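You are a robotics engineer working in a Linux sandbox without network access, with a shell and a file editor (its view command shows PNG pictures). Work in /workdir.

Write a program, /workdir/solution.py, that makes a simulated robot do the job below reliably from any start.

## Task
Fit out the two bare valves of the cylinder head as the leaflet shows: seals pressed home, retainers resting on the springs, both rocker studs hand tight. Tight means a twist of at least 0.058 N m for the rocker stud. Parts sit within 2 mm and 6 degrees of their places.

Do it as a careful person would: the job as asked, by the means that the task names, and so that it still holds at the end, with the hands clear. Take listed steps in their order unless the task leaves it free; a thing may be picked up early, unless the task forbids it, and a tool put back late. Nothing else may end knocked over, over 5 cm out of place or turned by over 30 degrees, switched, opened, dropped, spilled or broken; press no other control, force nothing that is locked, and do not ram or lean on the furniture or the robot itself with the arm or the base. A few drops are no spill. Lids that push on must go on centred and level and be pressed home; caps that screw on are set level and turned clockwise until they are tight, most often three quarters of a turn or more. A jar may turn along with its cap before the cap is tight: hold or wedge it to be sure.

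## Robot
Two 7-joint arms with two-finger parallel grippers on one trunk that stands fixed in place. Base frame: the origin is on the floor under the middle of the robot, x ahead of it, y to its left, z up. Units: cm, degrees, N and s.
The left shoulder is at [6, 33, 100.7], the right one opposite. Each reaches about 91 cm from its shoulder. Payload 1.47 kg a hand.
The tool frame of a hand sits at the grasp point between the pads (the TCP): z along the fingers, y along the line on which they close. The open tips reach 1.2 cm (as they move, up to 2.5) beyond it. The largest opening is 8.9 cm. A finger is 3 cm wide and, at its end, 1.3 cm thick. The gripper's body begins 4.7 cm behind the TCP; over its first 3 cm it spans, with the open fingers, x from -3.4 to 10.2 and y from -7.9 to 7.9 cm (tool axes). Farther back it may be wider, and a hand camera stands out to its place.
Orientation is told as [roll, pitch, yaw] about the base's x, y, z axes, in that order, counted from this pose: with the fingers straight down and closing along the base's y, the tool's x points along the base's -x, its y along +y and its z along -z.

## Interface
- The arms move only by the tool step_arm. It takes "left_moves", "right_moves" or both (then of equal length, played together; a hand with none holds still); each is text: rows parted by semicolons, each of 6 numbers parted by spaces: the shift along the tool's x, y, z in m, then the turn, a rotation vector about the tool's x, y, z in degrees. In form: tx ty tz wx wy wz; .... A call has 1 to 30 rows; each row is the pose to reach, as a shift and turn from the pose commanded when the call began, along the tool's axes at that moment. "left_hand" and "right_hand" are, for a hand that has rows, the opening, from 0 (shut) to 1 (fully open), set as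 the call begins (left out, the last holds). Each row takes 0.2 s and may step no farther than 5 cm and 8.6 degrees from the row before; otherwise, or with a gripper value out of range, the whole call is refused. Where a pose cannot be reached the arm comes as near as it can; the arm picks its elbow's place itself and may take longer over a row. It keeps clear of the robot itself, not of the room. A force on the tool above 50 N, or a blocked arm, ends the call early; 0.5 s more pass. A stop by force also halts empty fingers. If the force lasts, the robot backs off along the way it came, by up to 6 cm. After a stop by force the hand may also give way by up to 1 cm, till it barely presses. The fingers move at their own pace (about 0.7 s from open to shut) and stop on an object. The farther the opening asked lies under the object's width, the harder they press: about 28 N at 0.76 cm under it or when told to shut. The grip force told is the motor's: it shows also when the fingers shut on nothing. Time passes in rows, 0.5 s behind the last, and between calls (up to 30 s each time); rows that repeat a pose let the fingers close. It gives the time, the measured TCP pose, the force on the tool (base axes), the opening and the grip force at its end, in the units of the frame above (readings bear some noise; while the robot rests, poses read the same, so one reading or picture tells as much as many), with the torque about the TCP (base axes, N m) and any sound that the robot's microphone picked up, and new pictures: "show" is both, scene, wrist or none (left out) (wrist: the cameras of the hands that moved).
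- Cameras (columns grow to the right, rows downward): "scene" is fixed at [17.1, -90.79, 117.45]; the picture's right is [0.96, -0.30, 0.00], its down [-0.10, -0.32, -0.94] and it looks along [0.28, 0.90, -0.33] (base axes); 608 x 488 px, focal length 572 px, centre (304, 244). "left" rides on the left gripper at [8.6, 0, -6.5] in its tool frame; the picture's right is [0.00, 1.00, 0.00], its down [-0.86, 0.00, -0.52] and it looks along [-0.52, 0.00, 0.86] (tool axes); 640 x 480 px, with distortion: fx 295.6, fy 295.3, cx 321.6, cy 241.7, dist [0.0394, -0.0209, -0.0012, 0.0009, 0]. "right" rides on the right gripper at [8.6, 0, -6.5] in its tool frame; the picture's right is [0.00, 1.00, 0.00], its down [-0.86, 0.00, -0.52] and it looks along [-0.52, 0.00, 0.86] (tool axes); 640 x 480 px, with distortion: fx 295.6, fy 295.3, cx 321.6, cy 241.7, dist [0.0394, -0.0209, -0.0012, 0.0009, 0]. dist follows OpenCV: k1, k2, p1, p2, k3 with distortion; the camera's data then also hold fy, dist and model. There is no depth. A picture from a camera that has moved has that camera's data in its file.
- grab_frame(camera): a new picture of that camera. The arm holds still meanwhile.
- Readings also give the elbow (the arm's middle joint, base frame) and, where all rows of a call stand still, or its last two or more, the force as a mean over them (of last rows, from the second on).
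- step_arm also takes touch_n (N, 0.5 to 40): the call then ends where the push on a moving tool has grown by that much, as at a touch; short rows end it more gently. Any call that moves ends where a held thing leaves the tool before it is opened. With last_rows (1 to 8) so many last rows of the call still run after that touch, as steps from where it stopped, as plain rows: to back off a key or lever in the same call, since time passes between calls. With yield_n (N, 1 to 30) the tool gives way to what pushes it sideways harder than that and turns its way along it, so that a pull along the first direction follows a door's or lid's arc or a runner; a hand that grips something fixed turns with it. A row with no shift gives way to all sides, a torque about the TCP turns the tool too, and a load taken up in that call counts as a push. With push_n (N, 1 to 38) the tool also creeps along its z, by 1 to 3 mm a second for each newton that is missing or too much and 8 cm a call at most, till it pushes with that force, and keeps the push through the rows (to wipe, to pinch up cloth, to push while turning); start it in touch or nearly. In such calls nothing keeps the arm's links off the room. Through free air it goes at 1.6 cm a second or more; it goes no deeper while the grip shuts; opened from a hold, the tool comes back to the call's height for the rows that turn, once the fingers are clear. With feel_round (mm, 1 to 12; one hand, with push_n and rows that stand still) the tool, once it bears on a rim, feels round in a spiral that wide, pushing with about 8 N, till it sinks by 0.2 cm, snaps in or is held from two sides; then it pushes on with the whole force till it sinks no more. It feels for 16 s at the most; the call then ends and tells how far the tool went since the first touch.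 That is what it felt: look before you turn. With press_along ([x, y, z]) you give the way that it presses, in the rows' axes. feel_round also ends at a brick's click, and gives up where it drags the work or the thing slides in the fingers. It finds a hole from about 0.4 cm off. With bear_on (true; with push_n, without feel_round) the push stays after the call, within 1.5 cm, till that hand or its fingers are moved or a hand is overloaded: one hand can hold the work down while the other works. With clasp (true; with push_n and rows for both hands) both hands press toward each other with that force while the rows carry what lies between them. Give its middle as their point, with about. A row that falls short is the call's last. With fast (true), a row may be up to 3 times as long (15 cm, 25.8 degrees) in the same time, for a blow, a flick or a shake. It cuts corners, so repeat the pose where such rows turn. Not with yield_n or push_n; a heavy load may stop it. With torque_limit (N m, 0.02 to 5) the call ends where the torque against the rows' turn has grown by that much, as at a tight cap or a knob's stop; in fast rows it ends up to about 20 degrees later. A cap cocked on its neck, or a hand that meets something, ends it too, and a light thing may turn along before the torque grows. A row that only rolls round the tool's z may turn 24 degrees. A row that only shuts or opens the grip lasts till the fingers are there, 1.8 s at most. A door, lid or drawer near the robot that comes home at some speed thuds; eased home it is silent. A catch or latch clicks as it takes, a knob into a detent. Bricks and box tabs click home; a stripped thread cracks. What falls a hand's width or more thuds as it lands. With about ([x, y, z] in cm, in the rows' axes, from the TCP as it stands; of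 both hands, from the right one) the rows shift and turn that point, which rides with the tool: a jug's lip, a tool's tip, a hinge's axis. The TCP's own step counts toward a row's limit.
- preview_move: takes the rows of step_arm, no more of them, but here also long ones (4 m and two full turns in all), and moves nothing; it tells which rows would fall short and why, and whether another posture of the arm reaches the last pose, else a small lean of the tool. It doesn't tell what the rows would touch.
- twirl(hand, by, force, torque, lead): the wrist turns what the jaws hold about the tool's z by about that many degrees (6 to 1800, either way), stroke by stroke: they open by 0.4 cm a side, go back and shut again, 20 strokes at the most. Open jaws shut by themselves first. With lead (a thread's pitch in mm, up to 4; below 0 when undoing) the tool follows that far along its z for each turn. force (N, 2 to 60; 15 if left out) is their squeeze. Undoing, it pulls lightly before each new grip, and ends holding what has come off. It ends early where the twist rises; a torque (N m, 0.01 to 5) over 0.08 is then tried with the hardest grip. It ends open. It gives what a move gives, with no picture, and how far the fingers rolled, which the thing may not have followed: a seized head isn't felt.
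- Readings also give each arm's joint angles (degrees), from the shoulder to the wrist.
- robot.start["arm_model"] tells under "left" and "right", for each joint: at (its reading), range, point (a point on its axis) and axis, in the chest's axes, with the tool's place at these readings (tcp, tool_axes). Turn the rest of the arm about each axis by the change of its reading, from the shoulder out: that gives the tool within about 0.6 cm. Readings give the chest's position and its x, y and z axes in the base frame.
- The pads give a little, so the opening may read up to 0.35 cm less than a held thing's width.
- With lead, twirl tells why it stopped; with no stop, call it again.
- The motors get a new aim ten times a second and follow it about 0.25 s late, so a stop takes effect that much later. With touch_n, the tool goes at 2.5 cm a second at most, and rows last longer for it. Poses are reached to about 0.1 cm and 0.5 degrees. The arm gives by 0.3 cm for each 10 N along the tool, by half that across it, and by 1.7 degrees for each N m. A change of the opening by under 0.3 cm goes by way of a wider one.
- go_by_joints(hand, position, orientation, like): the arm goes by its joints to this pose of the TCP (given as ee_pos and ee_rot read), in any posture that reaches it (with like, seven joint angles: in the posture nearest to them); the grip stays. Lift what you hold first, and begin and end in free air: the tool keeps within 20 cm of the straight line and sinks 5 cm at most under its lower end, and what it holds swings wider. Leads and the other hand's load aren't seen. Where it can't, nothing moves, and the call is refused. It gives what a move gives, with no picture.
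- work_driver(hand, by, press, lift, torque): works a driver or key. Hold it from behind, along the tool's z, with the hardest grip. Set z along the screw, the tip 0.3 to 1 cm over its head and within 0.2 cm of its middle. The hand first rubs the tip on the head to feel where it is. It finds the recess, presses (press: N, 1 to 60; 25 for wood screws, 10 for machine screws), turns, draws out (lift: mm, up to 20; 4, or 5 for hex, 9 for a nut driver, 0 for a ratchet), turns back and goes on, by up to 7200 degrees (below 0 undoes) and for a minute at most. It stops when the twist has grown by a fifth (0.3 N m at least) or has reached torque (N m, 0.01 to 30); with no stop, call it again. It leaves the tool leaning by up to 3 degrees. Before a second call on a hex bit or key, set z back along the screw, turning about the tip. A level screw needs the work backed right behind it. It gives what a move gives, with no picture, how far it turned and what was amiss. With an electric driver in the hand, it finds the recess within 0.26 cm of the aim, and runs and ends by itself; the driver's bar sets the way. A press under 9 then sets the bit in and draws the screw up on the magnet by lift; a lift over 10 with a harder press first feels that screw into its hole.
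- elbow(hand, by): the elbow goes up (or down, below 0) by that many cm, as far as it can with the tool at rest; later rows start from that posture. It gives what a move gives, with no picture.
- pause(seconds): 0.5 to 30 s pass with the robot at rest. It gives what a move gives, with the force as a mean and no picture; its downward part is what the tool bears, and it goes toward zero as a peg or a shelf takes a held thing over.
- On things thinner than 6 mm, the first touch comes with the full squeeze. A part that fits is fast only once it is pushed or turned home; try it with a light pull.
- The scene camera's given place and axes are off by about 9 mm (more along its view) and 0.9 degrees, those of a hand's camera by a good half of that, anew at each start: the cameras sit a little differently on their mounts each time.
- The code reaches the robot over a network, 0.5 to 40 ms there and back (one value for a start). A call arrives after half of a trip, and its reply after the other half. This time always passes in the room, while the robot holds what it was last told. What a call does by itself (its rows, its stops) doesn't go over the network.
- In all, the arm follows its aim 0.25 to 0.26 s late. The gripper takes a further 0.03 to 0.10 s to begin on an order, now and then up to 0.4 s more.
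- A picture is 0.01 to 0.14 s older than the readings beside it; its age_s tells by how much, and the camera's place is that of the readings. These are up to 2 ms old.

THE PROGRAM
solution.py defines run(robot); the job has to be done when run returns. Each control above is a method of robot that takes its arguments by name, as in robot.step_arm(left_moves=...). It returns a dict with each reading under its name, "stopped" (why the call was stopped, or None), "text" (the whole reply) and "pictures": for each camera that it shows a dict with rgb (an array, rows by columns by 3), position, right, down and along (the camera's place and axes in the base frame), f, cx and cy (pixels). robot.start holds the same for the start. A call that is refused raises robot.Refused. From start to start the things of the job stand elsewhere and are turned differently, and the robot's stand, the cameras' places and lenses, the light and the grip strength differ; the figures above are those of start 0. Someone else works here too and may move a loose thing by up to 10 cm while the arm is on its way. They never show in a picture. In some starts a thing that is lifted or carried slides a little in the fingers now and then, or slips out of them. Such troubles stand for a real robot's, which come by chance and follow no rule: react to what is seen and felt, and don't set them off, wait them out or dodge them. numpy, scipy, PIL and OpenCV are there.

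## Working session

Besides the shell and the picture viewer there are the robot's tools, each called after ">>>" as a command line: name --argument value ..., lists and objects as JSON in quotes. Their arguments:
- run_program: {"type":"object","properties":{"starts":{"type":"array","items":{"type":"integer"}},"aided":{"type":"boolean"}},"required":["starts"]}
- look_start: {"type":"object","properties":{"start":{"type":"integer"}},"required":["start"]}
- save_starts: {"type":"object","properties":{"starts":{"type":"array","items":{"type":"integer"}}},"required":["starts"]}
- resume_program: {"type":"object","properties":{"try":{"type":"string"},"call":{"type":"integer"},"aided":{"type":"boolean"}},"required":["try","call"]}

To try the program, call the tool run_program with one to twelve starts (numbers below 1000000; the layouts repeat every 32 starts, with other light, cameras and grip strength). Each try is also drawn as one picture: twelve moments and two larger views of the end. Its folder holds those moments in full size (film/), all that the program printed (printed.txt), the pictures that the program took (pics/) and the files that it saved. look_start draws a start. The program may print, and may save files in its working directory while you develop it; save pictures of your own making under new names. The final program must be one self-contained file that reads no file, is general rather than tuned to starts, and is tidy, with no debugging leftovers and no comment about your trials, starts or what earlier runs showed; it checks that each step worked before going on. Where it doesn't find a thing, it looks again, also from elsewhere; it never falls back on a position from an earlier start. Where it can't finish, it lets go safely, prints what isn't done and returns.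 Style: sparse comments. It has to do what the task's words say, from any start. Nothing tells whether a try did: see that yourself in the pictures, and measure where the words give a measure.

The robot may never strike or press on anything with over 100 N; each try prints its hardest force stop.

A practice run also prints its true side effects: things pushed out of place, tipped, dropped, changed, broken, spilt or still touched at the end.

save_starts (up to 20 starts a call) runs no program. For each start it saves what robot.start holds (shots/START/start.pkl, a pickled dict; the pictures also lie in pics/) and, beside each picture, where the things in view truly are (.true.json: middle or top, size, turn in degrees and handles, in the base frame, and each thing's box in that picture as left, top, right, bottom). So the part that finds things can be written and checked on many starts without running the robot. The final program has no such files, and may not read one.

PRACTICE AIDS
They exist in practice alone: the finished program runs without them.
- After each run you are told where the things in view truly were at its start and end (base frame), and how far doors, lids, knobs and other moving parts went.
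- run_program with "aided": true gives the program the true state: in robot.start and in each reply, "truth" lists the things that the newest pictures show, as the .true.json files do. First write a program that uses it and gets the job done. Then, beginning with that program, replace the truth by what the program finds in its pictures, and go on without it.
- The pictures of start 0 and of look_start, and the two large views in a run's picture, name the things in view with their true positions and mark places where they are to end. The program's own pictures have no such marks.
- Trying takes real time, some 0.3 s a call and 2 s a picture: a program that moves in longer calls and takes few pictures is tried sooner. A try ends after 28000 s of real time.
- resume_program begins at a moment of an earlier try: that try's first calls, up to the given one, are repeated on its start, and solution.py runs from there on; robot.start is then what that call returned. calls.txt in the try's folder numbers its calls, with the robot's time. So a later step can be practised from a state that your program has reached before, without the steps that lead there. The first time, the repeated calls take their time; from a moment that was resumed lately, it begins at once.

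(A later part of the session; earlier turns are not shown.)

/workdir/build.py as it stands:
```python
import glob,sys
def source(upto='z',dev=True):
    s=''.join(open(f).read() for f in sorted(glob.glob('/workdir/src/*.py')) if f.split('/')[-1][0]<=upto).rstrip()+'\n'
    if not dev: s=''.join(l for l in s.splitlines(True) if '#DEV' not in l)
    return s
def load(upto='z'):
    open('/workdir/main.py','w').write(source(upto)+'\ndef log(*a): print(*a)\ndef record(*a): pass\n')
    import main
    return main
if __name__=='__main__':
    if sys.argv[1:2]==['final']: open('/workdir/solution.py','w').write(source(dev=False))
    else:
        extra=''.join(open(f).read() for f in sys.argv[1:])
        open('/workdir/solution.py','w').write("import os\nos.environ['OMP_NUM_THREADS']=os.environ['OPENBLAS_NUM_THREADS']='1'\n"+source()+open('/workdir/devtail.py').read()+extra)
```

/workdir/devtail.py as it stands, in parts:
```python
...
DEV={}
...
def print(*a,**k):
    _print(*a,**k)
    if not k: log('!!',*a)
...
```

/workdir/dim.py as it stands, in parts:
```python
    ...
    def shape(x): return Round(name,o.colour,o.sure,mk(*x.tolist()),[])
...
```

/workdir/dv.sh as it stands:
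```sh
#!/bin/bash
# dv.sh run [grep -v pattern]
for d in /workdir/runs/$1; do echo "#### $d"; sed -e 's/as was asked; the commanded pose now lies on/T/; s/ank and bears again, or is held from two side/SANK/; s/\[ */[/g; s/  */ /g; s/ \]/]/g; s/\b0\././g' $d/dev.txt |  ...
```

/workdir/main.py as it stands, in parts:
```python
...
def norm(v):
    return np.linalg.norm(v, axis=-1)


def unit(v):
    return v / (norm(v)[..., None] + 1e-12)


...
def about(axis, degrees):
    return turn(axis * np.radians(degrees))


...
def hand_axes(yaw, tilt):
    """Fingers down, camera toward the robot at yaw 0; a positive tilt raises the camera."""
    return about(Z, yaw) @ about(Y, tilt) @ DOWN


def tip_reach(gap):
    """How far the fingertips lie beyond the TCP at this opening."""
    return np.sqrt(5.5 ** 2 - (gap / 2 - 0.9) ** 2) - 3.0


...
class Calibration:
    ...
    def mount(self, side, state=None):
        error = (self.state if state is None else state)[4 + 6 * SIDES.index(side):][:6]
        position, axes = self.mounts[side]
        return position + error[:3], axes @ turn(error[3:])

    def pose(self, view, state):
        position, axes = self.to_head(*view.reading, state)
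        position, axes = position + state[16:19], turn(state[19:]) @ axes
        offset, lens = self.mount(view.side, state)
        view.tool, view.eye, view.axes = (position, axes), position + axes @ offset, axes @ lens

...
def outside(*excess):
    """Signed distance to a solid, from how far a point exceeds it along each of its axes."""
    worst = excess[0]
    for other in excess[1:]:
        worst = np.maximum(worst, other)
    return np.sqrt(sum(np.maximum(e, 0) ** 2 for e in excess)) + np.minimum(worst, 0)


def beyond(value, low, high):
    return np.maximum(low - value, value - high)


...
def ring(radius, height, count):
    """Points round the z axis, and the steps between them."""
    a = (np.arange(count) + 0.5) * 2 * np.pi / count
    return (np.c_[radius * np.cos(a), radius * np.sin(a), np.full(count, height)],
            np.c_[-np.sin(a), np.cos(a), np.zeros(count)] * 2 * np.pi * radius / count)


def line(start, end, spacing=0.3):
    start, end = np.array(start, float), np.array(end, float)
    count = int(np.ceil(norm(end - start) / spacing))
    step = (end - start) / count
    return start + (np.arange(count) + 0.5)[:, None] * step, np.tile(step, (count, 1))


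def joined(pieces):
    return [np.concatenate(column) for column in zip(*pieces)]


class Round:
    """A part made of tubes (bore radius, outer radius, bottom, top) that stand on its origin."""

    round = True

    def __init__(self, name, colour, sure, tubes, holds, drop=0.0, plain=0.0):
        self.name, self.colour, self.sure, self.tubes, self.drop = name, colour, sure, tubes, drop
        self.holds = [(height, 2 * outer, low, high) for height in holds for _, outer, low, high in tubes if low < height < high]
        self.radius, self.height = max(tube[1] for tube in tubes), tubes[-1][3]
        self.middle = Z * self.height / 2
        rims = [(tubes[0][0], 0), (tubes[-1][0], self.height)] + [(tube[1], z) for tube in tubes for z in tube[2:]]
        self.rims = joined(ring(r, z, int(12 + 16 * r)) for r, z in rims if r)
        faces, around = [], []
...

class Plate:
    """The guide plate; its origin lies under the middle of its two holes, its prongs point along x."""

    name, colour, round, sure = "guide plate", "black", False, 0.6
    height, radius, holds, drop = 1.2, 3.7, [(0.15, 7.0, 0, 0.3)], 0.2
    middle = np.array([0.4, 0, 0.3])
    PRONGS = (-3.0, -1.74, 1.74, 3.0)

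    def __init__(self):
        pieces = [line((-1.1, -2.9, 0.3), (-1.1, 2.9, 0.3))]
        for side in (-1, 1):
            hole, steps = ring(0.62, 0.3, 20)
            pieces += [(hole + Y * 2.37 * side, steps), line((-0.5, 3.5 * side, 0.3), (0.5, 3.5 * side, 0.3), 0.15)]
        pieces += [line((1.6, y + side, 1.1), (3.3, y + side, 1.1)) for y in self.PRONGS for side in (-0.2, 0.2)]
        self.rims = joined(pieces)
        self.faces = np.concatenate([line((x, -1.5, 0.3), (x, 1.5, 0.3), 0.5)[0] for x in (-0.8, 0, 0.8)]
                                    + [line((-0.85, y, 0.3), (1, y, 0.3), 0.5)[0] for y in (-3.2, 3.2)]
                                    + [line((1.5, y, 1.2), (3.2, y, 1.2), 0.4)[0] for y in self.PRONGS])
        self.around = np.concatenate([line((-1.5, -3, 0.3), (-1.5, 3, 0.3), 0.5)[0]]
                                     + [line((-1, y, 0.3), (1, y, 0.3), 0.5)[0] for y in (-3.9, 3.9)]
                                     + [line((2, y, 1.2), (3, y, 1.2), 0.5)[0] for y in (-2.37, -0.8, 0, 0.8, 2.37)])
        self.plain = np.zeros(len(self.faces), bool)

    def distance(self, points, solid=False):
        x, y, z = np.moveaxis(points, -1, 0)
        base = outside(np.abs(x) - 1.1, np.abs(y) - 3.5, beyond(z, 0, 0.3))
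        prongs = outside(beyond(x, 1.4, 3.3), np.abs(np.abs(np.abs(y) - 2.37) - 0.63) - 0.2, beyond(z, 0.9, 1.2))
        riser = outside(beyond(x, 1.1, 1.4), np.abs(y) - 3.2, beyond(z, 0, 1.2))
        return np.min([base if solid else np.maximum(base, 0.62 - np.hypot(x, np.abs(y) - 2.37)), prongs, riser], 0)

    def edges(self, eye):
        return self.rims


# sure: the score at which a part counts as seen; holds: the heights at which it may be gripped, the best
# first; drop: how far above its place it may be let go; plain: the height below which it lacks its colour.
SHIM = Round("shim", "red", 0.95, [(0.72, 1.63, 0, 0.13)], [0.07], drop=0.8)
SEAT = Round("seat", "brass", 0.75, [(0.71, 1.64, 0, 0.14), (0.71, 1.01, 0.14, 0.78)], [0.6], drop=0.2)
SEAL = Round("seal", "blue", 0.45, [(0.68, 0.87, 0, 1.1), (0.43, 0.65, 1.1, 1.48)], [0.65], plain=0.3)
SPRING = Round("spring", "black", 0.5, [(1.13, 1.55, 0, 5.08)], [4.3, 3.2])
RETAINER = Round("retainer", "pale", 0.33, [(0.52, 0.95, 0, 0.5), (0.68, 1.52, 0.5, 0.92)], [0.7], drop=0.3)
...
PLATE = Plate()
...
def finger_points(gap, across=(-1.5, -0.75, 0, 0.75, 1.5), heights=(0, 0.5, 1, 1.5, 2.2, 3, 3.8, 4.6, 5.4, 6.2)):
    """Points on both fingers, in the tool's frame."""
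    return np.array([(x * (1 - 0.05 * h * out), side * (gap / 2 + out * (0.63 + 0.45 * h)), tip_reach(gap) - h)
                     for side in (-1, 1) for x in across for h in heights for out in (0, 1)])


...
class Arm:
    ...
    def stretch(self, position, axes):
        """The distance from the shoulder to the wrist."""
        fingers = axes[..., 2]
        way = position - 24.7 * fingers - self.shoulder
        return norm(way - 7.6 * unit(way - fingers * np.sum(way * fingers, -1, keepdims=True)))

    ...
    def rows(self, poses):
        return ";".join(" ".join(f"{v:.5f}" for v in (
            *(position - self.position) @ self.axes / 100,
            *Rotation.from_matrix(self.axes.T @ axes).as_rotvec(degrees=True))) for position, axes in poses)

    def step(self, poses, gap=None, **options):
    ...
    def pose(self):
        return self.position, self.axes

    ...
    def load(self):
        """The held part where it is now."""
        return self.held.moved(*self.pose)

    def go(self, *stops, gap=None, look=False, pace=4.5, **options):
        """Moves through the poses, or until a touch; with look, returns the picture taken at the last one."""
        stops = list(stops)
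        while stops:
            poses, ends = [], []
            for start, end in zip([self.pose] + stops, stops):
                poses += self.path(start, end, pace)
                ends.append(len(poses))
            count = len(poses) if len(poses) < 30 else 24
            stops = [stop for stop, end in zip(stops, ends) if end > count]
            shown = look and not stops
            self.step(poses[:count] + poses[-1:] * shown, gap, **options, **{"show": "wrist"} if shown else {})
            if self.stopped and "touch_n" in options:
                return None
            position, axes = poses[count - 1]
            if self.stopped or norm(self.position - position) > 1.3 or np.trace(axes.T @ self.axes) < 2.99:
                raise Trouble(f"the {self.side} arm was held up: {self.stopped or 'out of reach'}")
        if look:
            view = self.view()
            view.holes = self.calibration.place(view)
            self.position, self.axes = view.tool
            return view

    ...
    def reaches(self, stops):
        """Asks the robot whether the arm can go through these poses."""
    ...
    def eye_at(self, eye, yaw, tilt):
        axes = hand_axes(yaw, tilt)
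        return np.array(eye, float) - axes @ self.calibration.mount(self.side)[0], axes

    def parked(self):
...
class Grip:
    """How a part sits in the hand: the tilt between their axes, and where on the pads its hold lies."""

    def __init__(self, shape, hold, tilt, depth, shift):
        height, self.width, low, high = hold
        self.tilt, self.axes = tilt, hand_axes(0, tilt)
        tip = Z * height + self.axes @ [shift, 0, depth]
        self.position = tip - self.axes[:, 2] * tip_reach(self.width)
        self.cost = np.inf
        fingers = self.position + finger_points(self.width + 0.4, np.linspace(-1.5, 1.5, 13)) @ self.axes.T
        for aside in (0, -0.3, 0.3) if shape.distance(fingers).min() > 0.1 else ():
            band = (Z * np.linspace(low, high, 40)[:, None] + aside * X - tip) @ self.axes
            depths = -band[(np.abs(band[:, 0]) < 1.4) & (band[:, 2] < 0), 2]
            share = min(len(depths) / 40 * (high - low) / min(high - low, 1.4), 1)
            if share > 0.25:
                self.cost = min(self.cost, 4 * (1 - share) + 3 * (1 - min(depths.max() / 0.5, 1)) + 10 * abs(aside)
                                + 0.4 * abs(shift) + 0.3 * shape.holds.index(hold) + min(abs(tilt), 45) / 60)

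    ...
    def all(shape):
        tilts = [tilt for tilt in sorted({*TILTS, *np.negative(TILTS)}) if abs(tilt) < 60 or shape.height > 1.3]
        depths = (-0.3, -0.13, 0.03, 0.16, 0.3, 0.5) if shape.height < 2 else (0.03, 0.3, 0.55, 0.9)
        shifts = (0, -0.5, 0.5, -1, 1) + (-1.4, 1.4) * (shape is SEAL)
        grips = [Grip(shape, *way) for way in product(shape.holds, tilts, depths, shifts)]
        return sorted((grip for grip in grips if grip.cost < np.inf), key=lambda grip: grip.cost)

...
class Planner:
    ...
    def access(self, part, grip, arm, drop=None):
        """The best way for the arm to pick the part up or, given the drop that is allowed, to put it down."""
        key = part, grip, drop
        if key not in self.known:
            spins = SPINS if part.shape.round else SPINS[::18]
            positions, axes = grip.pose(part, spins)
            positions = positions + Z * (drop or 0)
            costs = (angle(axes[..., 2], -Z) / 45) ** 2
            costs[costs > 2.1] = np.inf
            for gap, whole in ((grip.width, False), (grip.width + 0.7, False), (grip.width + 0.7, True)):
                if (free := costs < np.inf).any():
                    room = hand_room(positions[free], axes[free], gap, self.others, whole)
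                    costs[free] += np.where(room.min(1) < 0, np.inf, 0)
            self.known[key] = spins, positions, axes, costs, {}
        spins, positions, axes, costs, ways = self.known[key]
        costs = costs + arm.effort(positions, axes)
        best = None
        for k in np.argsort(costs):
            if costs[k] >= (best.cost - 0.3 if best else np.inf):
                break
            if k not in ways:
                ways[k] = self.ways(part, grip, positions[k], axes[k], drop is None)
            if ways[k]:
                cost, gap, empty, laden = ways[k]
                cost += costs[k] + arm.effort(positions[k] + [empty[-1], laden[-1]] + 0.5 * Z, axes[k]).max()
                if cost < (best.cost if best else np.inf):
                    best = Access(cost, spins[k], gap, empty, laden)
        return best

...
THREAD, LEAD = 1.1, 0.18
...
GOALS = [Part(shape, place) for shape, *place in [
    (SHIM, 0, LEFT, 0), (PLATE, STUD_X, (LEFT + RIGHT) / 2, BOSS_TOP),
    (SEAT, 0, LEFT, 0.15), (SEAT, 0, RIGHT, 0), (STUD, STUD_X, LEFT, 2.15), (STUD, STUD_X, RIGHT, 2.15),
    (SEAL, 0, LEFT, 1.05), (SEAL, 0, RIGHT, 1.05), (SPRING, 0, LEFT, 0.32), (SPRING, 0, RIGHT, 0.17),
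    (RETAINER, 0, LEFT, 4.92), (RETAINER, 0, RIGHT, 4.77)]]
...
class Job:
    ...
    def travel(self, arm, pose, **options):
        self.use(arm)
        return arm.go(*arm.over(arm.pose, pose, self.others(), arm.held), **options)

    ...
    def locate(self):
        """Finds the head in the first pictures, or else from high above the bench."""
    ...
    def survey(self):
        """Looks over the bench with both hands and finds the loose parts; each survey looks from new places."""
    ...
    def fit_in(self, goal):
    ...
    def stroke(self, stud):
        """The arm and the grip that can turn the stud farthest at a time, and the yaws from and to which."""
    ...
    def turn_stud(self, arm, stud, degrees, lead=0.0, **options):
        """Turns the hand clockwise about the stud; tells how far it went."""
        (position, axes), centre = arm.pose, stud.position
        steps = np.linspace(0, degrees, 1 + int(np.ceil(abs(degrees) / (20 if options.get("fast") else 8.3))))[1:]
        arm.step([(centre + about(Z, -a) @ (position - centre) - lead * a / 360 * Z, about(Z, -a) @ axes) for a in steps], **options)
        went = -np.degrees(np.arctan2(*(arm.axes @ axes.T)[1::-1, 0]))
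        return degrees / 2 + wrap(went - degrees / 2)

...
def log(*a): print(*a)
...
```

```bash
cd /workdir
python3 - <<'EOF'
import re
def sub(f,a,b,n=1):
    s=open(f).read();assert s.count(a)>=1,(f,a);open(f,'w').write(s.replace(a,b) if n==0 else s.replace(a,b,n))
f='src/c_shape.py';s=open(f).read()
i=s.index('class Plate:');j=s.index('# sure: the score')
s=s[:i]+'''class Plate:
    """The guide plate; its origin lies under the middle of its two holes, its prongs point along x.

    It is held by the ends of its riser, so that the fingertips stay off what it is set on.
    """

    name, colour, round, sure = "guide plate", "black", False, 0.6
    height, radius, holds, drop = 1.2, 3.7, [(0.8, 6.52, 0.4, 1.2)], 0.0
    middle, anchor = np.array([0.4, 0, 0.3]), np.array([1.5, 0, 0])
    PRONGS = (-3.04, -1.7, 1.7, 3.04)

    def __init__(self):
        pieces = [line((-1.1, -2.9, 0.3), (-1.1, 2.9, 0.3)), line((1.1, -3.26, 1.19), (1.1, 3.26, 1.19))]
        hole, corners = ring(0.61, 0.3, 20), ring(0.57, 0.3, 12)
        for side in (-1, 1):
            corner = (corners[0][:, 0] < 0) & (corners[0][:, 1] * side > 0)
            pieces += [(hole[0] + Y * 2.37 * side, hole[1]), line((-0.5, 3.46 * side, 0.3), (0.5, 3.46 * side, 0.3), 0.15),
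                       (corners[0][corner] + [-0.53, 2.89 * side, 0], corners[1][corner])]
        for y, z in product(self.PRONGS, (0.96, 1.19)):
            pieces += [line((1.45, y + side, z), (3.28, y + side, z)) for side in (-0.22, 0.22)]
            pieces.append(line((3.28, y - 0.22, z), (3.28, y + 0.22, z), 0.15))
        pieces += [line((1.33, a + 0.22, 1.19), (1.33, b - 0.22, 1.19)) for a, b in zip(self.PRONGS, self.PRONGS[1:])]
        self.rims = joined(pieces)
        self.faces = np.concatenate([line((x, -1.5, 0.3), (x, 1.5, 0.3), 0.5)[0] for x in (-0.8, 0, 0.8)]
                                    + [line((-0.85, y, 0.3), (1, y, 0.3), 0.5)[0] for y in (-3.2, 3.2)]
                                    + [line((1.5, y, 1.19), (3.2, y, 1.19), 0.4)[0] for y in self.PRONGS])
        self.around = np.concatenate([line((-1.5, -3, 0.3), (-1.5, 3, 0.3), 0.5)[0]]
                                     + [line((-1, y, 0.3), (1, y, 0.3), 0.5)[0] for y in (-3.9, 3.9)]
                                     + [line((2, y, 1.2), (3, y, 1.2), 0.5)[0] for y in (-2.37, -0.8, 0, 0.8, 2.37)])
        self.plain = np.zeros(len(self.faces), bool)

    def distance(self, points, solid=False):
        x, y, z = np.moveaxis(points, -1, 0)
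        base = outside(outside(np.abs(x) - 0.53, np.abs(y) - 2.89) - 0.57, beyond(z, 0, 0.3))
        prongs = outside(beyond(x, 1.33, 3.28), np.abs(np.abs(np.abs(y) - 2.37) - 0.67) - 0.22, beyond(z, 0.96, 1.19))
        riser = outside(beyond(x, 1.1, 1.33), np.abs(y) - 3.26, beyond(z, 0, 1.19))
        return np.min([base if solid else np.maximum(base, 0.61 - np.hypot(x, np.abs(y) - 2.37)), prongs, riser], 0)

    def edges(self, eye):
        return self.rims


'''+s[j:]
s=s.replace("    round = True\n","    round, anchor = True, 0 * Z\n")
open(f,'w').write(s)
f='src/f_plan.py'
sub(f,'''    def __init__(self, shape, hold, tilt, depth, shift):
        height, self.width, low, high = hold
        self.tilt, self.axes = tilt, hand_axes(0, tilt)
        tip = Z * height + self.axes @ [shift, 0, depth]''','''    def __init__(self, shape, hold, tilt, depth, shift, yaw=0):
        height, self.width, low, high = hold
        self.tilt, self.axes = tilt, hand_axes(yaw, tilt)
        tip = shape.anchor + Z * height + self.axes @ [shift, 0, depth]''')
sub(f,"band = (Z * np.linspace(low, high, 40)[:, None] + aside * X - tip) @ self.axes","band = (shape.anchor + Z * np.linspace(low, high, 40)[:, None] + aside * X - tip) @ self.axes")
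sub(f,"product(shape.holds, tilts, depths, shifts)]","product(shape.holds, tilts, depths, shifts, (0,) if shape.round else (0, 180))]")
sub(f,"SPINS[::18]","SPINS[:1]")
f='src/e_arm.py'
sub(f,'''        return ";".join(" ".join(f"{v:.5f}" for v in (
            *(position - self.position) @ self.axes / 100,
            *Rotation.from_matrix(self.axes.T @ axes).as_rotvec(degrees=True))) for position, axes in poses)
''','''        rows, last = [], np.zeros(3)
        for position, axes in poses:
            vector = Rotation.from_matrix(self.axes.T @ axes).as_rotvec(degrees=True)
            last = min((vector + k * unit(vector) for k in (0, -360, 360)), key=lambda option: norm(option - last))
            rows.append(" ".join(f"{v:.5f}" for v in (*(position - self.position) @ self.axes / 100, *last)))
        return ";".join(rows)
''')
sub(f,"count = len(poses) if len(poses) < 30 else 24","count = min(len(poses), 21)")
sub(f,'''        axes = hand_axes(yaw, tilt)
        return np.array(eye, float) - axes @ self.calibration.mount(self.side)[0], axes
''','''        """The pose that brings the camera there, or as near as the arm reaches."""
        axes = hand_axes(yaw, tilt)
        position = np.array(eye, float) - axes @ self.calibration.mount(self.side)[0]
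        while self.stretch(position, axes) > 62.5:
            position = position + unit((self.shoulder - position) * [1, 1, 0])
        return position, axes
''')
EOF
python3 - <<'EOF'
import build;build.load()
from main import *
for g in Grip.all(PLATE)[:30]:
    tip=g.position+g.axes[:,2]*tip_reach(g.width); c=np.array([tip+g.axes[:,0]*s for s in(-1.5,1.5)])
    print(g.tilt,round(g.cost,2),c[:,[0,2]].round(2).tolist())
EOF
```

```text
0 0.0 [[3.0, 0.3], [0.0, 0.3]]
0 0.0 [[0.0, 0.3], [3.0, 0.3]]
-6 0.1 [[-0.04, 0.46], [2.94, 0.15]]
6 0.1 [[2.94, 0.15], [-0.04, 0.46]]
-12 0.2 [[-0.07, 0.62], [2.86, -0.0]]
0 0.2 [[3.5, 0.3], [0.5, 0.3]]
0 0.2 [[-0.5, 0.3], [2.5, 0.3]]
0 0.2 [[2.5, 0.3], [-0.5, 0.3]]
0 0.2 [[0.5, 0.3], [3.5, 0.3]]
12 0.2 [[2.86, -0.0], [-0.07, 0.62]]
-18 0.3 [[-0.08, 0.79], [2.77, -0.14]]
18 0.3 [[2.77, -0.14], [-0.08, 0.79]]
-6 0.3 [[-0.54, 0.51], [2.44, 0.2]]
-6 0.3 [[0.45, 0.41], [3.44, 0.09]]
6 0.3 [[3.44, 0.09], [0.45, 0.41]]
6 0.3 [[2.44, 0.2], [-0.54, 0.51]]
-12 0.4 [[-0.56, 0.73], [2.37, 0.1]]
-12 0.4 [[0.42, 0.52], [3.35, -0.1]]
0 0.4 [[4.0, 0.3], [1.0, 0.3]]
0 0.4 [[-1.0, 0.3], [2.0, 0.3]]
0 0.4 [[2.0, 0.3], [-1.0, 0.3]]
0 0.4 [[1.0, 0.3], [4.0, 0.3]]
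12 0.4 [[3.35, -0.1], [0.42, 0.52]]
12 0.4 [[2.37, 0.1], [-0.56, 0.73]]
-25 0.42 [[-0.07, 0.98], [2.65, -0.29]]
25 0.42 [[2.65, -0.29], [-0.07, 0.98]]
-18 0.5 [[-0.56, 0.94], [2.3, 0.02]]
-18 0.5 [[0.39, 0.63], [3.25, -0.29]]
-6 0.5 [[4.04, 0.56], [1.06, 0.25]]
-6 0.5 [[-1.04, 0.56], [1.94, 0.25]]
```

```bash
cd /workdir && cat > sub.py <<'EOF'
def sub(f,a,b,n=1):
    f='/workdir/src/'+{'a':'a_base','b':'b_view','c':'c_shape','d':'d_see','e':'e_arm','f':'f_plan','g':'g_job'}[f]+'.py'
    s=open(f).read();assert s.count(a)>=1,(f,a);open(f,'w').write(s.replace(a,b) if n==0 else s.replace(a,b,n))
def between(f,a,b,new):
    f='/workdir/src/'+{'a':'a_base','b':'b_view','c':'c_shape','d':'d_see','e':'e_arm','f':'f_plan','g':'g_job'}[f]+'.py'
    s=open(f).read();i=s.index(a);j=s.index(b,i) if b else len(s);open(f,'w').write(s[:i]+new+s[j:])
EOF
python3 - <<'EOF'
from sub import *
sub('c',"[(0.8, 6.52, 0.4, 1.2)]","[(1.05, 6.52, 0.6, 1.2)]")
sub('f',"finger_points(self.width + 0.4, np","finger_points(self.width + 0.25, np")
import build;build.load()
from main import *
for g in Grip.all(PLATE)[:30:2]:
    tip=g.position+g.axes[:,2]*tip_reach(g.width); c=np.array([tip+g.axes[:,0]*s for s in(-1.5,1.5)])
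    print(g.tilt,round(g.cost,2),c[:,[0,2]].round(2).tolist(),end=' | ')
EOF
cat > x1.py <<'EOF'

def twist_on(arm, stud, n=8):
    out=[]
    for _ in range(n):
        r=DEV['robot'].pause(seconds=0.5)
        out.append(r[arm.side+'_torque'][2]+np.cross(arm.position-stud.position, r[arm.side+'_force'])[2]/100)
    return 'tw %.3f+-%.3f'%(np.mean(out),np.std(out)), r[arm.side+'_force'], r[arm.side+'_finger_force'],r[arm.side+'_finger_gap'], [(t['yaw'],t['centre'][2]) for t in DEV['robot'].last.get('truth',[]) if 'stud' in t['name'] and t['centre'][2]>85]
def exp(r):
    job=Job(r);job.locate();job.survey()
    job.fit_in(GOALS[1]);job.fit_in(GOALS[4])
    stud=job.fitted[-1]
    arm, grip, first, last = job.stroke(stud)
    log('screw', arm.side, grip.tilt, round(first - last))
    position, axes = grip.pose(stud, about(Z, first))
    gap, turned, span = grip.width + 1.0, 0.0, min(first - last,170)
    job.travel(arm, (position + 3.5 * Z, axes), gap=gap, look=True)
    while turned < 2250:
        arm.go((position - min(LEAD * turned / 360, THREAD) * Z, axes), touch_n=4)
        arm.step([arm.pose], gap=0)
        went = job.turn_stud(arm, stud, span, LEAD)
        turned += went
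        if turned>1800: log(round(turned),*twist_on(arm,stud))
        arm.step([arm.pose], gap=gap)
        job.turn_stud(arm, stud, -went, fast=True)
    arm.go((position - THREAD * Z, axes), touch_n=4)
    log('open',*twist_on(arm,stud,16))
    arm.step([arm.pose], gap=0)
    log('shut',*twist_on(arm,stud))
    for k in (1,1,2,4,8,16):
        went=job.turn_stud(arm,stud,k)
        log(k,round(went),*twist_on(arm,stud))
    for lim in (.03,.04,.05,.06,.07,.08,.09,.1,.12):
        arm.step([arm.pose], gap=gap)
        arm.go((position - THREAD * Z, axes))
        arm.step([arm.pose], gap=0)
        went=job.turn_stud(arm,stud,50,torque_limit=lim)
        log('lim',lim,round(went),bool(arm.stopped),*twist_on(arm,stud,3))
    arm.step([arm.pose], gap=gap)
    if grip.tilt==0:
        o=r.twirl(hand=arm.side,by=90,torque=.1,lead=1.9,force=60);log(o['text'][-500:])
DEV['main']=exp
EOF
python3 build.py x1.py
```

```text
0 0.0 [[3.0, 0.55], [0.0, 0.55]] | -6 0.1 [[3.04, 0.71], [0.06, 0.4]] | 6 0.1 [[2.94, 0.4], [-0.04, 0.71]] | -12 0.2 [[-0.07, 0.87], [2.86, 0.25]] | 0 0.2 [[-0.5, 0.55], [2.5, 0.55]] | 0 0.2 [[0.5, 0.55], [3.5, 0.55]] | -18 0.3 [[-0.08, 1.04], [2.77, 0.11]] | -6 0.3 [[3.54, 0.76], [0.56, 0.45]] | -6 0.3 [[2.55, 0.66], [-0.44, 0.34]] | 6 0.3 [[3.44, 0.34], [0.45, 0.66]] | 6 0.3 [[2.44, 0.45], [-0.54, 0.76]] | -12 0.4 [[3.56, 0.98], [0.63, 0.35]] | -12 0.4 [[0.42, 0.77], [3.35, 0.15]] | 0 0.4 [[-1.0, 0.55], [2.0, 0.55]] | 0 0.4 [[1.0, 0.55], [4.0, 0.55]] | 
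```

>>> run_program --starts '[7,10,1]' --aided true

```text
start 7: the program ran to its end; ended at 455 s after 307 calls; force stops 0; side effects: none; picture: runs/017_start7/film.png
truly, at the start (base frame, cm): brass spring seat middle [38.5, 27.2, 76.0], turned 90.0 degrees; black valve spring middle [31.6, 38.0, 75.5], turned 153.0 degrees; silver spring retainer middle [38.5, 1.1, 75.8], turned 90.0 degrees; brass spring seat middle [38.5, 22.6, 76.0], turned 90.0 degrees; black valve spring middle [44.1, 10.4, 75.5], turned 72.0 degrees; silver spring retainer middle [38.5, -3.5, 75.8], turned 90.0 degrees; red spring shim middle [38.5, 32.0, 75.7], turned 90.0 degrees; black guide plate middle [39.3, -17.2, 76.4], turned -90.0 degrees; blue stem seal middle [35.8, 16.1, 75.3], turned 125.0 degrees; rocker stud middle [35.4, -25.6, 75.9], turned 90.0 degrees; blue stem seal middle [32.2, 12.2, 73.7], turned -81.0 degrees; rocker stud middle [33.4, -5.2, 75.9], turned -78.0 degrees; green stem seal box middle [57.5, 57.5, 73.9], turned -95.0 degrees; white mailer right inner wall middle [42.5, 61.6, 73.1], turned to -0.0 degrees (shut 90.0, open 0.0); white mailer right wall top middle [42.5, 65.0, 73.1], turned to -0.0 degrees (shut 90.0, open 0.0); white mailer right outer wall middle [42.5, 68.5, 73.1], turned to -0.0 degrees (shut 90.0, open 0.0)
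truly, at the end (base frame, cm): brass spring seat middle [38.5, 27.2, 76.0], turned 90.0 degrees; black valve spring middle [31.6, 38.0, 75.5], turned 153.0 degrees; silver spring retainer middle [38.5, 1.1, 75.8], turned 90.0 degrees; brass spring seat middle [38.5, 22.6, 76.0], turned 90.0 degrees; black valve spring middle [44.1, 10.4, 75.5], turned 72.0 degrees; silver spring retainer middle [38.5, -3.5, 75.8], turned 90.0 degrees; red spring shim middle [38.5, 32.0, 75.7], turned 90.0 degrees; black guide plate middle [61.2, 11.6, 87.0], turned -89.0 degrees; blue stem seal middle [35.8, 16.1, 75.3], turned 125.0 degrees; rocker stud middle [60.1, 14.0, 88.2], turned -178.0 degrees; blue stem seal middle [32.2, 12.2, 73.7], turned -81.0 degrees; rocker stud middle [33.4, -5.2, 75.9], turned -78.0 degrees; valve gear leaflet middle [82.6, 5.7, 98.3], turned -90.0 degrees; black cover nut middle [52.5, -53.4, 82.7], turned -90.0 degrees; black cover nut middle [50.8, -62.3, 82.7], turned -90.0 degrees; gold pump cover middle [52.5, -57.9, 81.4], turned -90.0 degrees
truly, parts that move: white mailer right inner wall turns from 90 (shut) to 0 (open) degrees: -0 at the start, -0 to -0 on the way, -0 at the end; white mailer right wall top turns from 90 (shut) to 0 (open) degrees: -0 at the start, -0 to -0 on the way, -0 at the end; white mailer right outer wall turns from 90 (shut) to 0 (open) degrees: -0 at the start, -0 to -0 on the way, -0 at the end; white mailer right front ear turns from 90 (shut) to 0 (open) degrees: -0 at the start, -0 to -0 on the way, -0 at the end

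start 10: the program ran to its end; ended at 479 s after 312 calls; force stops 0; side effects: none; picture: runs/017_start10/film.png
truly, at the start (base frame, cm): brass spring seat middle [53.5, 7.2, 76.0], turned 90.0 degrees; black valve spring middle [46.9, -24.0, 75.5], turned -159.0 degrees; silver spring retainer middle [53.5, -18.9, 75.8], turned 90.0 degrees; brass spring seat middle [53.5, 2.6, 76.0], turned 90.0 degrees; black valve spring middle [44.4, -16.1, 75.5], turned 104.0 degrees; silver spring retainer middle [53.1, -25.4, 75.1], turned 92.0 degrees; red spring shim middle [53.5, 12.0, 75.7], turned 90.0 degrees; black guide plate middle [54.3, -37.2, 76.4], turned -90.0 degrees; blue stem seal middle [46.2, 14.9, 73.7], turned -176.0 degrees; rocker stud middle [48.6, -32.9, 75.9], turned -103.0 degrees; blue stem seal middle [57.7, -23.7, 73.7], turned 171.0 degrees; rocker stud middle [59.0, -16.8, 75.9], turned -18.0 degrees
truly, at the end (base frame, cm): brass spring seat middle [53.5, 7.2, 76.0], turned 90.0 degrees; black valve spring middle [46.9, -24.0, 75.5], turned -159.0 degrees; silver spring retainer middle [53.5, -18.9, 75.8], turned 90.0 degrees; brass spring seat middle [53.5, 2.6, 76.0], turned 90.0 degrees; black valve spring middle [44.4, -16.1, 75.5], turned 104.0 degrees; silver spring retainer middle [53.1, -25.4, 75.1], turned 92.0 degrees; red spring shim middle [53.5, 12.0, 75.7], turned 90.0 degrees; black guide plate middle [76.1, -8.4, 87.0], turned -90.0 degrees; blue stem seal middle [46.2, 14.9, 73.7], turned -176.0 degrees; rocker stud middle [75.1, -6.0, 88.2], turned -78.0 degrees; blue stem seal middle [57.7, -23.7, 73.7], turned 171.0 degrees; rocker stud middle [59.0, -16.8, 75.9], turned -18.0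 degrees; valve gear leaflet middle [98.3, -14.0, 98.3], turned -88.0 degrees
truly, parts that move: white mailer right front ear turns from 90 (shut) to 0 (open) degrees: -0 at the start, -0 to -0 on the way, -0 at the end; white mailer front wall turns from 90 (shut) to 0 (open) degrees: 0 at the start, 0 to 0 on the way, 0 at the end; white mailer right inner wall turns from 90 (shut) to 0 (open) degrees: -0 at the start, -0 to -0 on the way, -0 at the end

start 1: the program ran to its end; ended at 439 s after 286 calls; force stops 0; side effects: none; picture: runs/017_start1/film.png
truly, at the start (base frame, cm): brass spring seat middle [33.5, 27.2, 76.0], turned 90.0 degrees; black valve spring middle [24.8, -6.5, 75.5], turned -36.0 degrees; silver spring retainer middle [33.5, 1.1, 75.8], turned 90.0 degrees; brass spring seat middle [33.5, 22.6, 76.0], turned 90.0 degrees; black valve spring middle [40.6, 33.7, 75.5], turned 78.0 degrees; silver spring retainer middle [33.6, -9.9, 75.1], turned 99.0 degrees; red spring shim middle [33.5, 32.0, 75.7], turned 90.0 degrees; black guide plate middle [34.3, -17.2, 76.4], turned -90.0 degrees; blue stem seal middle [39.0, -1.9, 73.7], turned 42.0 degrees; rocker stud middle [37.4, 17.6, 75.9], turned -65.0 degrees; blue stem seal middle [26.8, -13.8, 73.7], turned -54.0 degrees; rocker stud middle [39.2, -17.3, 75.9], turned 2.0 degrees; white mailer right inner wall middle [37.5, 61.6, 73.1], turned to -0.0 degrees (shut 90.0, open 0.0); white mailer right wall top middle [37.5, 65.0, 73.1], turned to -0.0 degrees (shut 90.0, open 0.0)
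truly, at the end (base frame, cm): brass spring seat middle [33.5, 27.2, 76.0], turned 90.0 degrees; black valve spring middle [24.8, -6.5, 75.5], turned -36.0 degrees; silver spring retainer middle [33.5, 1.1, 75.8], turned 90.0 degrees; brass spring seat middle [33.5, 22.6, 76.0], turned 90.0 degrees; black valve spring middle [40.6, 33.7, 75.5], turned 78.0 degrees; silver spring retainer middle [33.6, -9.9, 75.1], turned 99.0 degrees; red spring shim middle [33.5, 32.0, 75.7], turned 90.0 degrees; black guide plate middle [56.3, 11.6, 87.0], turned -89.0 degrees; blue stem seal middle [39.0, -1.9, 73.7], turned 42.0 degrees; rocker stud middle [55.1, 14.0, 88.2], turned -40.0 degrees; blue stem seal middle [26.8, -13.8, 73.7], turned -54.0 degrees; rocker stud middle [39.2, -17.3, 75.9], turned 2.0 degrees; valve gear leaflet middle [77.7, 5.8, 98.3], turned -89.0 degrees; black cover nut middle [47.5, -53.4, 82.7], turned -90.0 degrees; black cover nut middle [45.7, -62.3, 82.7], turned -90.0 degrees; gold pump cover middle [47.5, -58.0, 81.4], turned -90.0 degrees
truly, parts that move: white mailer right inner wall turns from 90 (shut) to 0 (open) degrees: -0 at the start, -0 to -0 on the way, -0 at the end; white mailer right wall top turns from 90 (shut) to 0 (open) degrees: -0 at the start, -0 to -0 on the way, -0 at the end; white mailer right front ear turns from 90 (shut) to 0 (open) degrees: -0 at the start, -0 to -0 on the way, -0 at the end; white mailer right outer wall turns from 90 (shut) to 0 (open) degrees: -0 at the start, -0 to -0 on the way, -0 at the end
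```

```bash
cd /workdir && ./dv.sh '017_start*' 'survey|pick|low'
```

```text
#### /workdir/runs/017_start1
 14 37 plan == guide plate [-16.8 -23.2 -8.2] left b6 e0.6/1.6 c0.8(.1,.4,.2) t5 gap1.3 way2 
 19 66 grip 6.92/6.52 26.9 [-.1, -.4, .1]
 22 72 held guide plate h3 s0.54 d [. .02 .02] at [4.67 5.54 3.45] l0.1 ERR [-.03 .04 -.05] l0
 26 76 placed guide plate h6 s0.57 d [.15 -.02 -.] at [4.75 5.56 2.2] l0.1 ERR [.05 -.03 -.] l0
 26 76 plan == stud [-13.1 11.6 -8.3] left b0 e4.5/.0 c0.4(.0,.4,.0) t0 gap1.3 way2 
 31 87 grip .97/.88 28.3 [-.1, -.1, -.1]
 34 93 held stud h4 s0.78 d [. -.03 -.] at [4.55 7.93 3.19] l0.1 ERR [-.05 .02 -.08] l1
 38 97 placed stud h3 s0.41 d [-.01 .02 .02] at [4.58 7.94 2.17] l0.7 ERR [-.01 -.03 .] l0
 38 97 screw left 0 240
100 218 1871 tw .005+-.017 [-2.7, 1.3, .5] 27.8 .96 [(-171.0, 88.4)]
113 235 2041 tw -.004+-.017 [1.8, -.4, .9] 27.6 .93 [(19.0, 88.3)]
126 253 2211 tw -.019+-.020 [.3, .5, .1] 28.2 .96 [(-38.0, 88.2)]
139 271 2382 tw -.021+-.017 [-1.7, -3.0, .7] 28.6 .94 [(-38.0, 88.2)]
158 291 open tw -.002+-.020 [-.5, .1, -.2] .0 1.83 [(-38.0, 88.2)]
167 300 shut tw .002+-.013 [.1, .4, -.1] 28.3 .9 [(-38.0, 88.2)]
176 309 1 1 tw .009+-.029 [2.6, 1.1, .0] 27.4 .9 [(-38.0, 88.2)]
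185 318 1 1 tw .030+-.017 [.1, .3, .4] 28.1 .9 [(-38.0, 88.2)]
194 327 2 2 tw .027+-.029 [-2.8, 1.0, -.3] 28.2 .9 [(-38.0, 88.2)]
203 336 4 4 tw .030+-.019 [.4, -.8, -3.7] 27.3 .94 [(-38.0, 88.2)]
212 345 8 8 tw .015+-.027 [-.8, -.3, -.6] 28.1 .94 [(-38.0, 88.2)]
221 354 16 16 tw .011+-.032 [-2.3, .5, -1.3] 28.2 .91 [(-38.0, 88.2)]
228 362 lim .03 2 True tw -.003+-.019 [-.1, -1.4, -.6] 28.2 .91 [(-38.0, 88.2)]
235 368 lim .04 3 True tw -.030+-.016 [.4, -.1, -.6] 28.3 .91 [(-38.0, 88.2)]
242 375 lim .05 7 True tw .013+-.012 [-.7, -1.0, .5] 28.1 .97 [(-38.0, 88.2)]
249 382 lim .06 7 True tw .030+-.008 [-.1, -.9, -.1] 27.9 .95 [(-39.0, 88.2)]
256 388 lim .07 9 True tw -.007+-.045 [-.3, -1.7, .4] 27.7 .97 [(-39.0, 88.2)]
263 397 lim .08 50 False tw .033+-.020 [-.4, -.8, .3] 28.1 .94 [(-39.0, 88.2)]
270 406 lim .09 50 False tw .026+-.045 [3.2, -.4, .4] 28.1 .96 [(-39.0, 88.2)]
277 415 lim .1 50 False tw -.020+-.016 [-.6, .3, .6] 28.4 .94 [(-39.0, 88.2)]
284 424 lim .12 50 False tw -.009+-.004 [-2.2, 1.5, .4] 28.4 .97 [(-39.0, 88.2)]
286 439 9.79, -49.89, 110.64]
right_ee_rot: [.0, .4, 24.1]
right_force: [-.7, -.6, -.3]
right_mean force: [.15, -.23, .12]
right_torque: [.0, -.02, .01]
right_finger_gap: 8.87
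right_finger_force: .1
right_joint angles: [-25.9, -35.4, -6.1, 125.3, -3.9, 90.1, 124.9]
right_elbow: [-5.76, -27.95, 127.57]
chest position: [.02, .05, 100.73]
chest axes: [[1.0, .0, .0], [.0, 1.0, .0], [.0, .0, 1.0]]
fingers rolled: 17.0
strokes: 2
stopped: the twist at the wrist rose to the torque asked for
286 439 end real 501 cpu 34
#### /workdir/runs/017_start10
 14 38 plan == guide plate [-16.9 -23.2 -8.1] right b18 e0.9/2.6 c1.9(.7,.2,.7) t17 gap1.3 way2 
 20 72 grip 6.59/6.52 21.3 [.2, -.5, -.7]
 23 78 held guide plate h2 s0.91 d [-.02 -.02 .04] at [4.55 5.64 3.23] l0.4 ERR [-.04 .04 .03] l0
 27 84 placed guide plate h7 s0.73 d [-.04 .02 -.] at [4.56 5.6 2.2] l0.1 ERR [.06 . -.] l0
 27 84 plan == stud [-21.9 -18.9 -8.3] right b18 e4.5/-.2 c0.8(.3,.2,.3) t17 gap1.3 way2 
 32 97 grip .91/.88 22.2 [.1, .3, .4]
 35 104 held stud h7 s0.86 d [.04 -. -.] at [4.59 8.01 3.3] l0.7 ERR [.01 -.02 -.07] l0
 40 112 placed stud h4 s0.41 d [.01 .03 .01] at [4.64 7.97 2.16] l0.5 ERR [.01 -.02 -.01] l0
 40 112 screw right 25 120
127 262 1920 tw -.001+-.009 [3.4, .8, 1.1] 22.5 .89 [(98.0, 88.3)]
140 279 2040 tw .009+-.015 [6.1, 4.0, .0] 21.9 .92 [(-21.0, 88.3)]
153 296 2160 tw .029+-.018 [-1.8, 3.2, -.3] 21.7 .95 [(-76.0, 88.2)]
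166 312 2280 tw .040+-.025 [.7, 3.6, 1.3] 22.1 .95 [(-76.0, 88.2)]
185 334 open tw -.003+-.017 [-.3, 1.0, -.2] .0 1.83 [(-76.0, 88.2)]
194 343 shut tw .015+-.023 [-.2, -1.2, .0] 21.5 .97 [(-76.0, 88.2)]
203 352 1 1 tw .028+-.022 [-.4, .3, -.4] 21.9 .97 [(-77.0, 88.2)]
212 361 1 1 tw .023+-.019 [-.4, -3.1, .2] 22.2 .97 [(-77.0, 88.2)]
221 370 2 2 tw .017+-.025 [-.6, -1.2, -.2] 21.6 .97 [(-77.0, 88.2)]
230 379 4 4 tw .018+-.018 [.8, -2.4, .3] 21.7 .97 [(-77.0, 88.2)]
239 389 8 8 tw .011+-.029 [-.8, -.3, -3.0] 21.8 .97 [(-77.0, 88.2)]
248 398 16 16 tw .041+-.022 [2.6, 1.8, -3.2] 22.0 .97 [(-77.0, 88.2)]
255 408 lim .03 50 False tw .013+-.009 [1.5, -2.3, -.6] 21.7 .95 [(-77.0, 88.2)]
262 416 lim .04 0 True tw -.002+-.013 [-.7, 1.5, .0] 21.5 .94 [(-77.0, 88.2)]
269 422 lim .05 1 True tw .012+-.010 [-.4, -.9, .4] 22.1 .98 [(-77.0, 88.2)]
276 430 lim .06 33 True tw -.002+-.018 [-1.2, -1.2, -.1] 22.4 .95 [(-77.0, 88.2)]
283 440 lim .07 50 False tw .004+-.017 [-.1, 3.1, 1.1] 21.8 .96 [(-77.0, 88.2)]
290 450 lim .08 50 False tw -.000+-.026 [.3, -2.4, .3] 22.1 .91 [(-77.0, 88.2)]
297 459 lim .09 50 False tw .017+-.020 [4.2, -.1, -.1] 21.8 .93 [(-77.0, 88.2)]
304 469 lim .1 50 False tw -.003+-.026 [4.5, .5, -.4] 22.2 .94 [(-78.0, 88.2)]
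311 478 lim .12 50 False tw .019+-.012 [1.8, -.9, -.2] 22.3 .93 [(-78.0, 88.2)]
312 479 end real 546 cpu 35
#### /workdir/runs/017_start7
 14 36 plan == guide plate [-16.9 -23.2 -8.1] left b6 e0.6/1.6 c0.7(.1,.4,.2) t5 gap1.3 way2 
 19 65 grip 6.60/6.52 28.0 [-.1, .7, .2]
 22 70 held guide plate h4 s0.34 d [.16 . -.06] at [4.71 5.63 3.31] l0.1 ERR [.01 .02 .11] l8
 22 70 SLID .54 [.07 -. -.38] 8
 23 72 held guide plate h3 s0.60 d [-. .01 -.01] at [4.76 5.75 3.51] l0.4 ERR [-.05 -.05 -.08] l0
 31 80 placed guide plate h6 s0.62 d [.08 .04 -.] at [4.68 5.63 2.2] l0.2 ERR [-.02 -.07 .] l0
 31 80 plan == stud [-20.1 -31.6 -8.3] left b0 e4.5/.0 c0.0(.0,.0,.0) t0 gap1.3 way2 
 32 80 left hand would fall short: row 4 (row 4: the arm is stretched; short by 4.1 cm and 11.0 degrees; another posture of the arm reaches the last pose)
 33 80 left hand would fall short: row 4 (row 4: the arm is stretched; short by 4.1 cm and 11.0 degrees; another posture of the arm reaches the last pose)
 33 80 plan == stud [-20.1 -31.6 -8.3] left b0 e4.5/.0 c0.0(.0,.0,.0) t0 gap1.3 way2 
 34 80 left hand would fall short: row 3 (row 3: the arm is stretched; short by 4.6 cm and 6.0 degrees; another posture of the arm reaches the last pose)
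 35 80 left hand would fall short: row 3 (row 3: the arm is stretched; short by 4.6 cm and 6.0 degrees; another posture of the arm reaches the last pose)
 35 80 plan == stud [-20.1 -31.6 -8.3] left b0 e4.5/.0 c0.0(.0,.0,.0) t0 gap1.3 way2 
 36 80 left hand would fall short: row 3 (row 3: the arm is stretched; short by 4.5 cm and 1.0 degrees; another posture of the arm reaches the last pose)
 37 80 left hand would fall short: row 3 (row 3: the arm is stretched; short by 4.5 cm and 1.0 degrees; another posture of the arm reaches the last pose)
 37 80 plan == stud [-20.1 -31.6 -8.3] left b0 e4.5/.0 c0.1(.0,.1,.0) t0 gap1.3 way2 
 38 80 left hand would fall short: row 3 (row 3: the arm is stretched; short by 4.5 cm and 3.0 degrees; another posture of the arm reaches the last pose)
 39 80 left hand would fall short: row 3 (row 3: the arm is stretched; short by 4.5 cm and 3.0 degrees; another posture of the arm reaches the last pose)
 39 80 plan == stud [-20.1 -31.6 -8.3] left b0 e4.5/.0 c0.2(.0,.1,.0) t0 gap1.3 way2 
 40 80 left hand would fall short: row 5 (row 5: the arm is stretched; short by 5.0 cm and 17.0 degrees; another posture of the arm reaches the last pose)
 41 80 left hand would fall short: row 5 (row 5: the arm is stretched; short by 5.0 cm and 17.0 degrees; another posture of the arm reaches the last pose)
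 41 80 plan == stud [-20.1 -31.6 -8.3] left b0 e4.5/.0 c0.8(.0,.8,.0) t0 gap1.3 way2 
 42 80 left hand would fall short: row 3 (row 3: the arm is stretched; short by 4.5 cm and 7.0 degrees; another posture of the arm reaches the last pose)
 43 80 left hand would fall short: row 3 (row 3: the arm is stretched; short by 4.5 cm and 7.0 degrees; another posture of the arm reaches the last pose)
 43 80 plan == stud [-20.1 -31.6 -8.3] left b0 e4.5/.0 c0.9(.0,.9,.0) t0 gap1.3 way2 
 44 80 left hand would fall short: row 6 (row 6: the arm is stretched; short by 5.0 cm and 22.0 degrees; another posture of the arm reaches the last pose)
 45 80 left hand would fall short: row 6 (row 6: the arm is stretched; short by 5.0 cm and 22.0 degrees; another posture of the arm reaches the last pose)
 45 80 plan == stud [-20.1 -31.6 -8.3] left b12 e4.5/-.1 c0.4(.2,.1,.1) t12 gap1.3 way2 
 51 99 grip .95/.88 27.7 [-.5, .0, .5]
 54 105 held stud h4 s0.77 d [.04 -.13 -.01] at [4.64 7.86 3.3] l0.7 ERR [-.03 -.01 -.07] l1
 59 114 placed stud h7 s0.38 d [.03 -. -.05] at [4.59 7.91 2.1] l1.1 ERR [.03 -.05 -.07] l0
 59 114 screw left 0 240
121 234 1870 tw -.002+-.018 [-.4, -2.0, -.7] 28.4 .98 [(50.0, 88.4)]
134 252 2041 tw .002+-.015 [-.2, -.1, -.3] 27.8 .95 [(-119.0, 88.3)]
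147 270 2211 tw .008+-.023 [.9, 2.4, 2.9] 28.1 .92 [(-176.0, 88.2)]
160 288 2381 tw .010+-.025 [1.4, 2.4, -.4] 27.9 .9 [(-177.0, 88.2)]
179 308 open tw -.007+-.012 [.3, .3, -.3] .2 1.84 [(-177.0, 88.2)]
188 317 shut tw .040+-.009 [-2.8, -1.2, .0] 28.2 .99 [(-177.0, 88.2)]
197 326 1 1 tw .024+-.025 [.1, .0, .5] 27.9 .99 [(-177.0, 88.2)]
206 334 1 1 tw .034+-.028 [.4, .0, .4] 27.7 .99 [(-177.0, 88.2)]
215 343 2 2 tw .019+-.028 [.3, -.4, -.4] 27.7 .99 [(-177.0, 88.2)]
224 352 4 4 tw -.002+-.031 [-2.4, -1.2, .0] 28.0 .99 [(-177.0, 88.2)]
233 361 8 8 tw -.014+-.032 [1.1, 1.1, .3] 27.9 .99 [(-177.0, 88.2)]
242 370 16 16 tw .039+-.020 [-4.5, .6, 1.1] 27.0 .99 [(-177.0, 88.2)]
249 378 lim .03 0 True tw .050+-.057 [.1, -.3, -.4] 28.3 .95 [(-177.0, 88.2)]
256 384 lim .04 0 True tw .073+-.005 [-.9, .4, .1] 28.1 .95 [(-177.0, 88.2)]
263 390 lim .05 0 True tw .007+-.009 [.1, -.2, -.3] 28.2 .98 [(-177.0, 88.2)]
270 396 lim .06 1 True tw .020+-.022 [-1.1, .4, .7] 27.9 .96 [(-177.0, 88.2)]
277 403 lim .07 2 True tw .006+-.005 [.9, -1.2, -.4] 28.2 .95 [(-177.0, 88.2)]
284 409 lim .08 2 True tw -.003+-.026 [-.2, -3.5, -.1] 27.9 .94 [(-177.0, 88.2)]
291 418 lim .09 50 False tw .017+-.017 [-3.4, .8, .2] 28.4 .93 [(-178.0, 88.2)]
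298 428 lim .1 50 False tw -.010+-.016 [.3, .8, 1.7] 27.7 .92 [(-178.0, 88.2)]
305 437 lim .12 50 False tw -.020+-.016 [.5, -.4, .0] 28.2 .92 [(-178.0, 88.2)]
307 455 , -24.3]
left_elbow: [21.34, 29.47, 125.52]
right_ee_pos: [30.12, -49.93, 110.82]
right_ee_rot: [-.4, .5, 24.9]
right_force: [.0, .5, -.3]
right_mean force: [-.1, .06, .26]
right_torque: [.0, .01, -.03]
right_finger_gap: 8.92
right_finger_force: .0
right_joint angles: [-18.3, -35.9, -10.9, 124.7, -6.9, 90.5, 127.8]
right_elbow: [-6.42, -29.84, 127.66]
chest position: [-.11, -.08, 100.71]
chest axes: [[1.0, .0, .0], [.0, 1.0, .0], [.0, .0, 1.0]]
fingers rolled: 90.0
strokes: 3
307 455 end real 539 cpu 37
```

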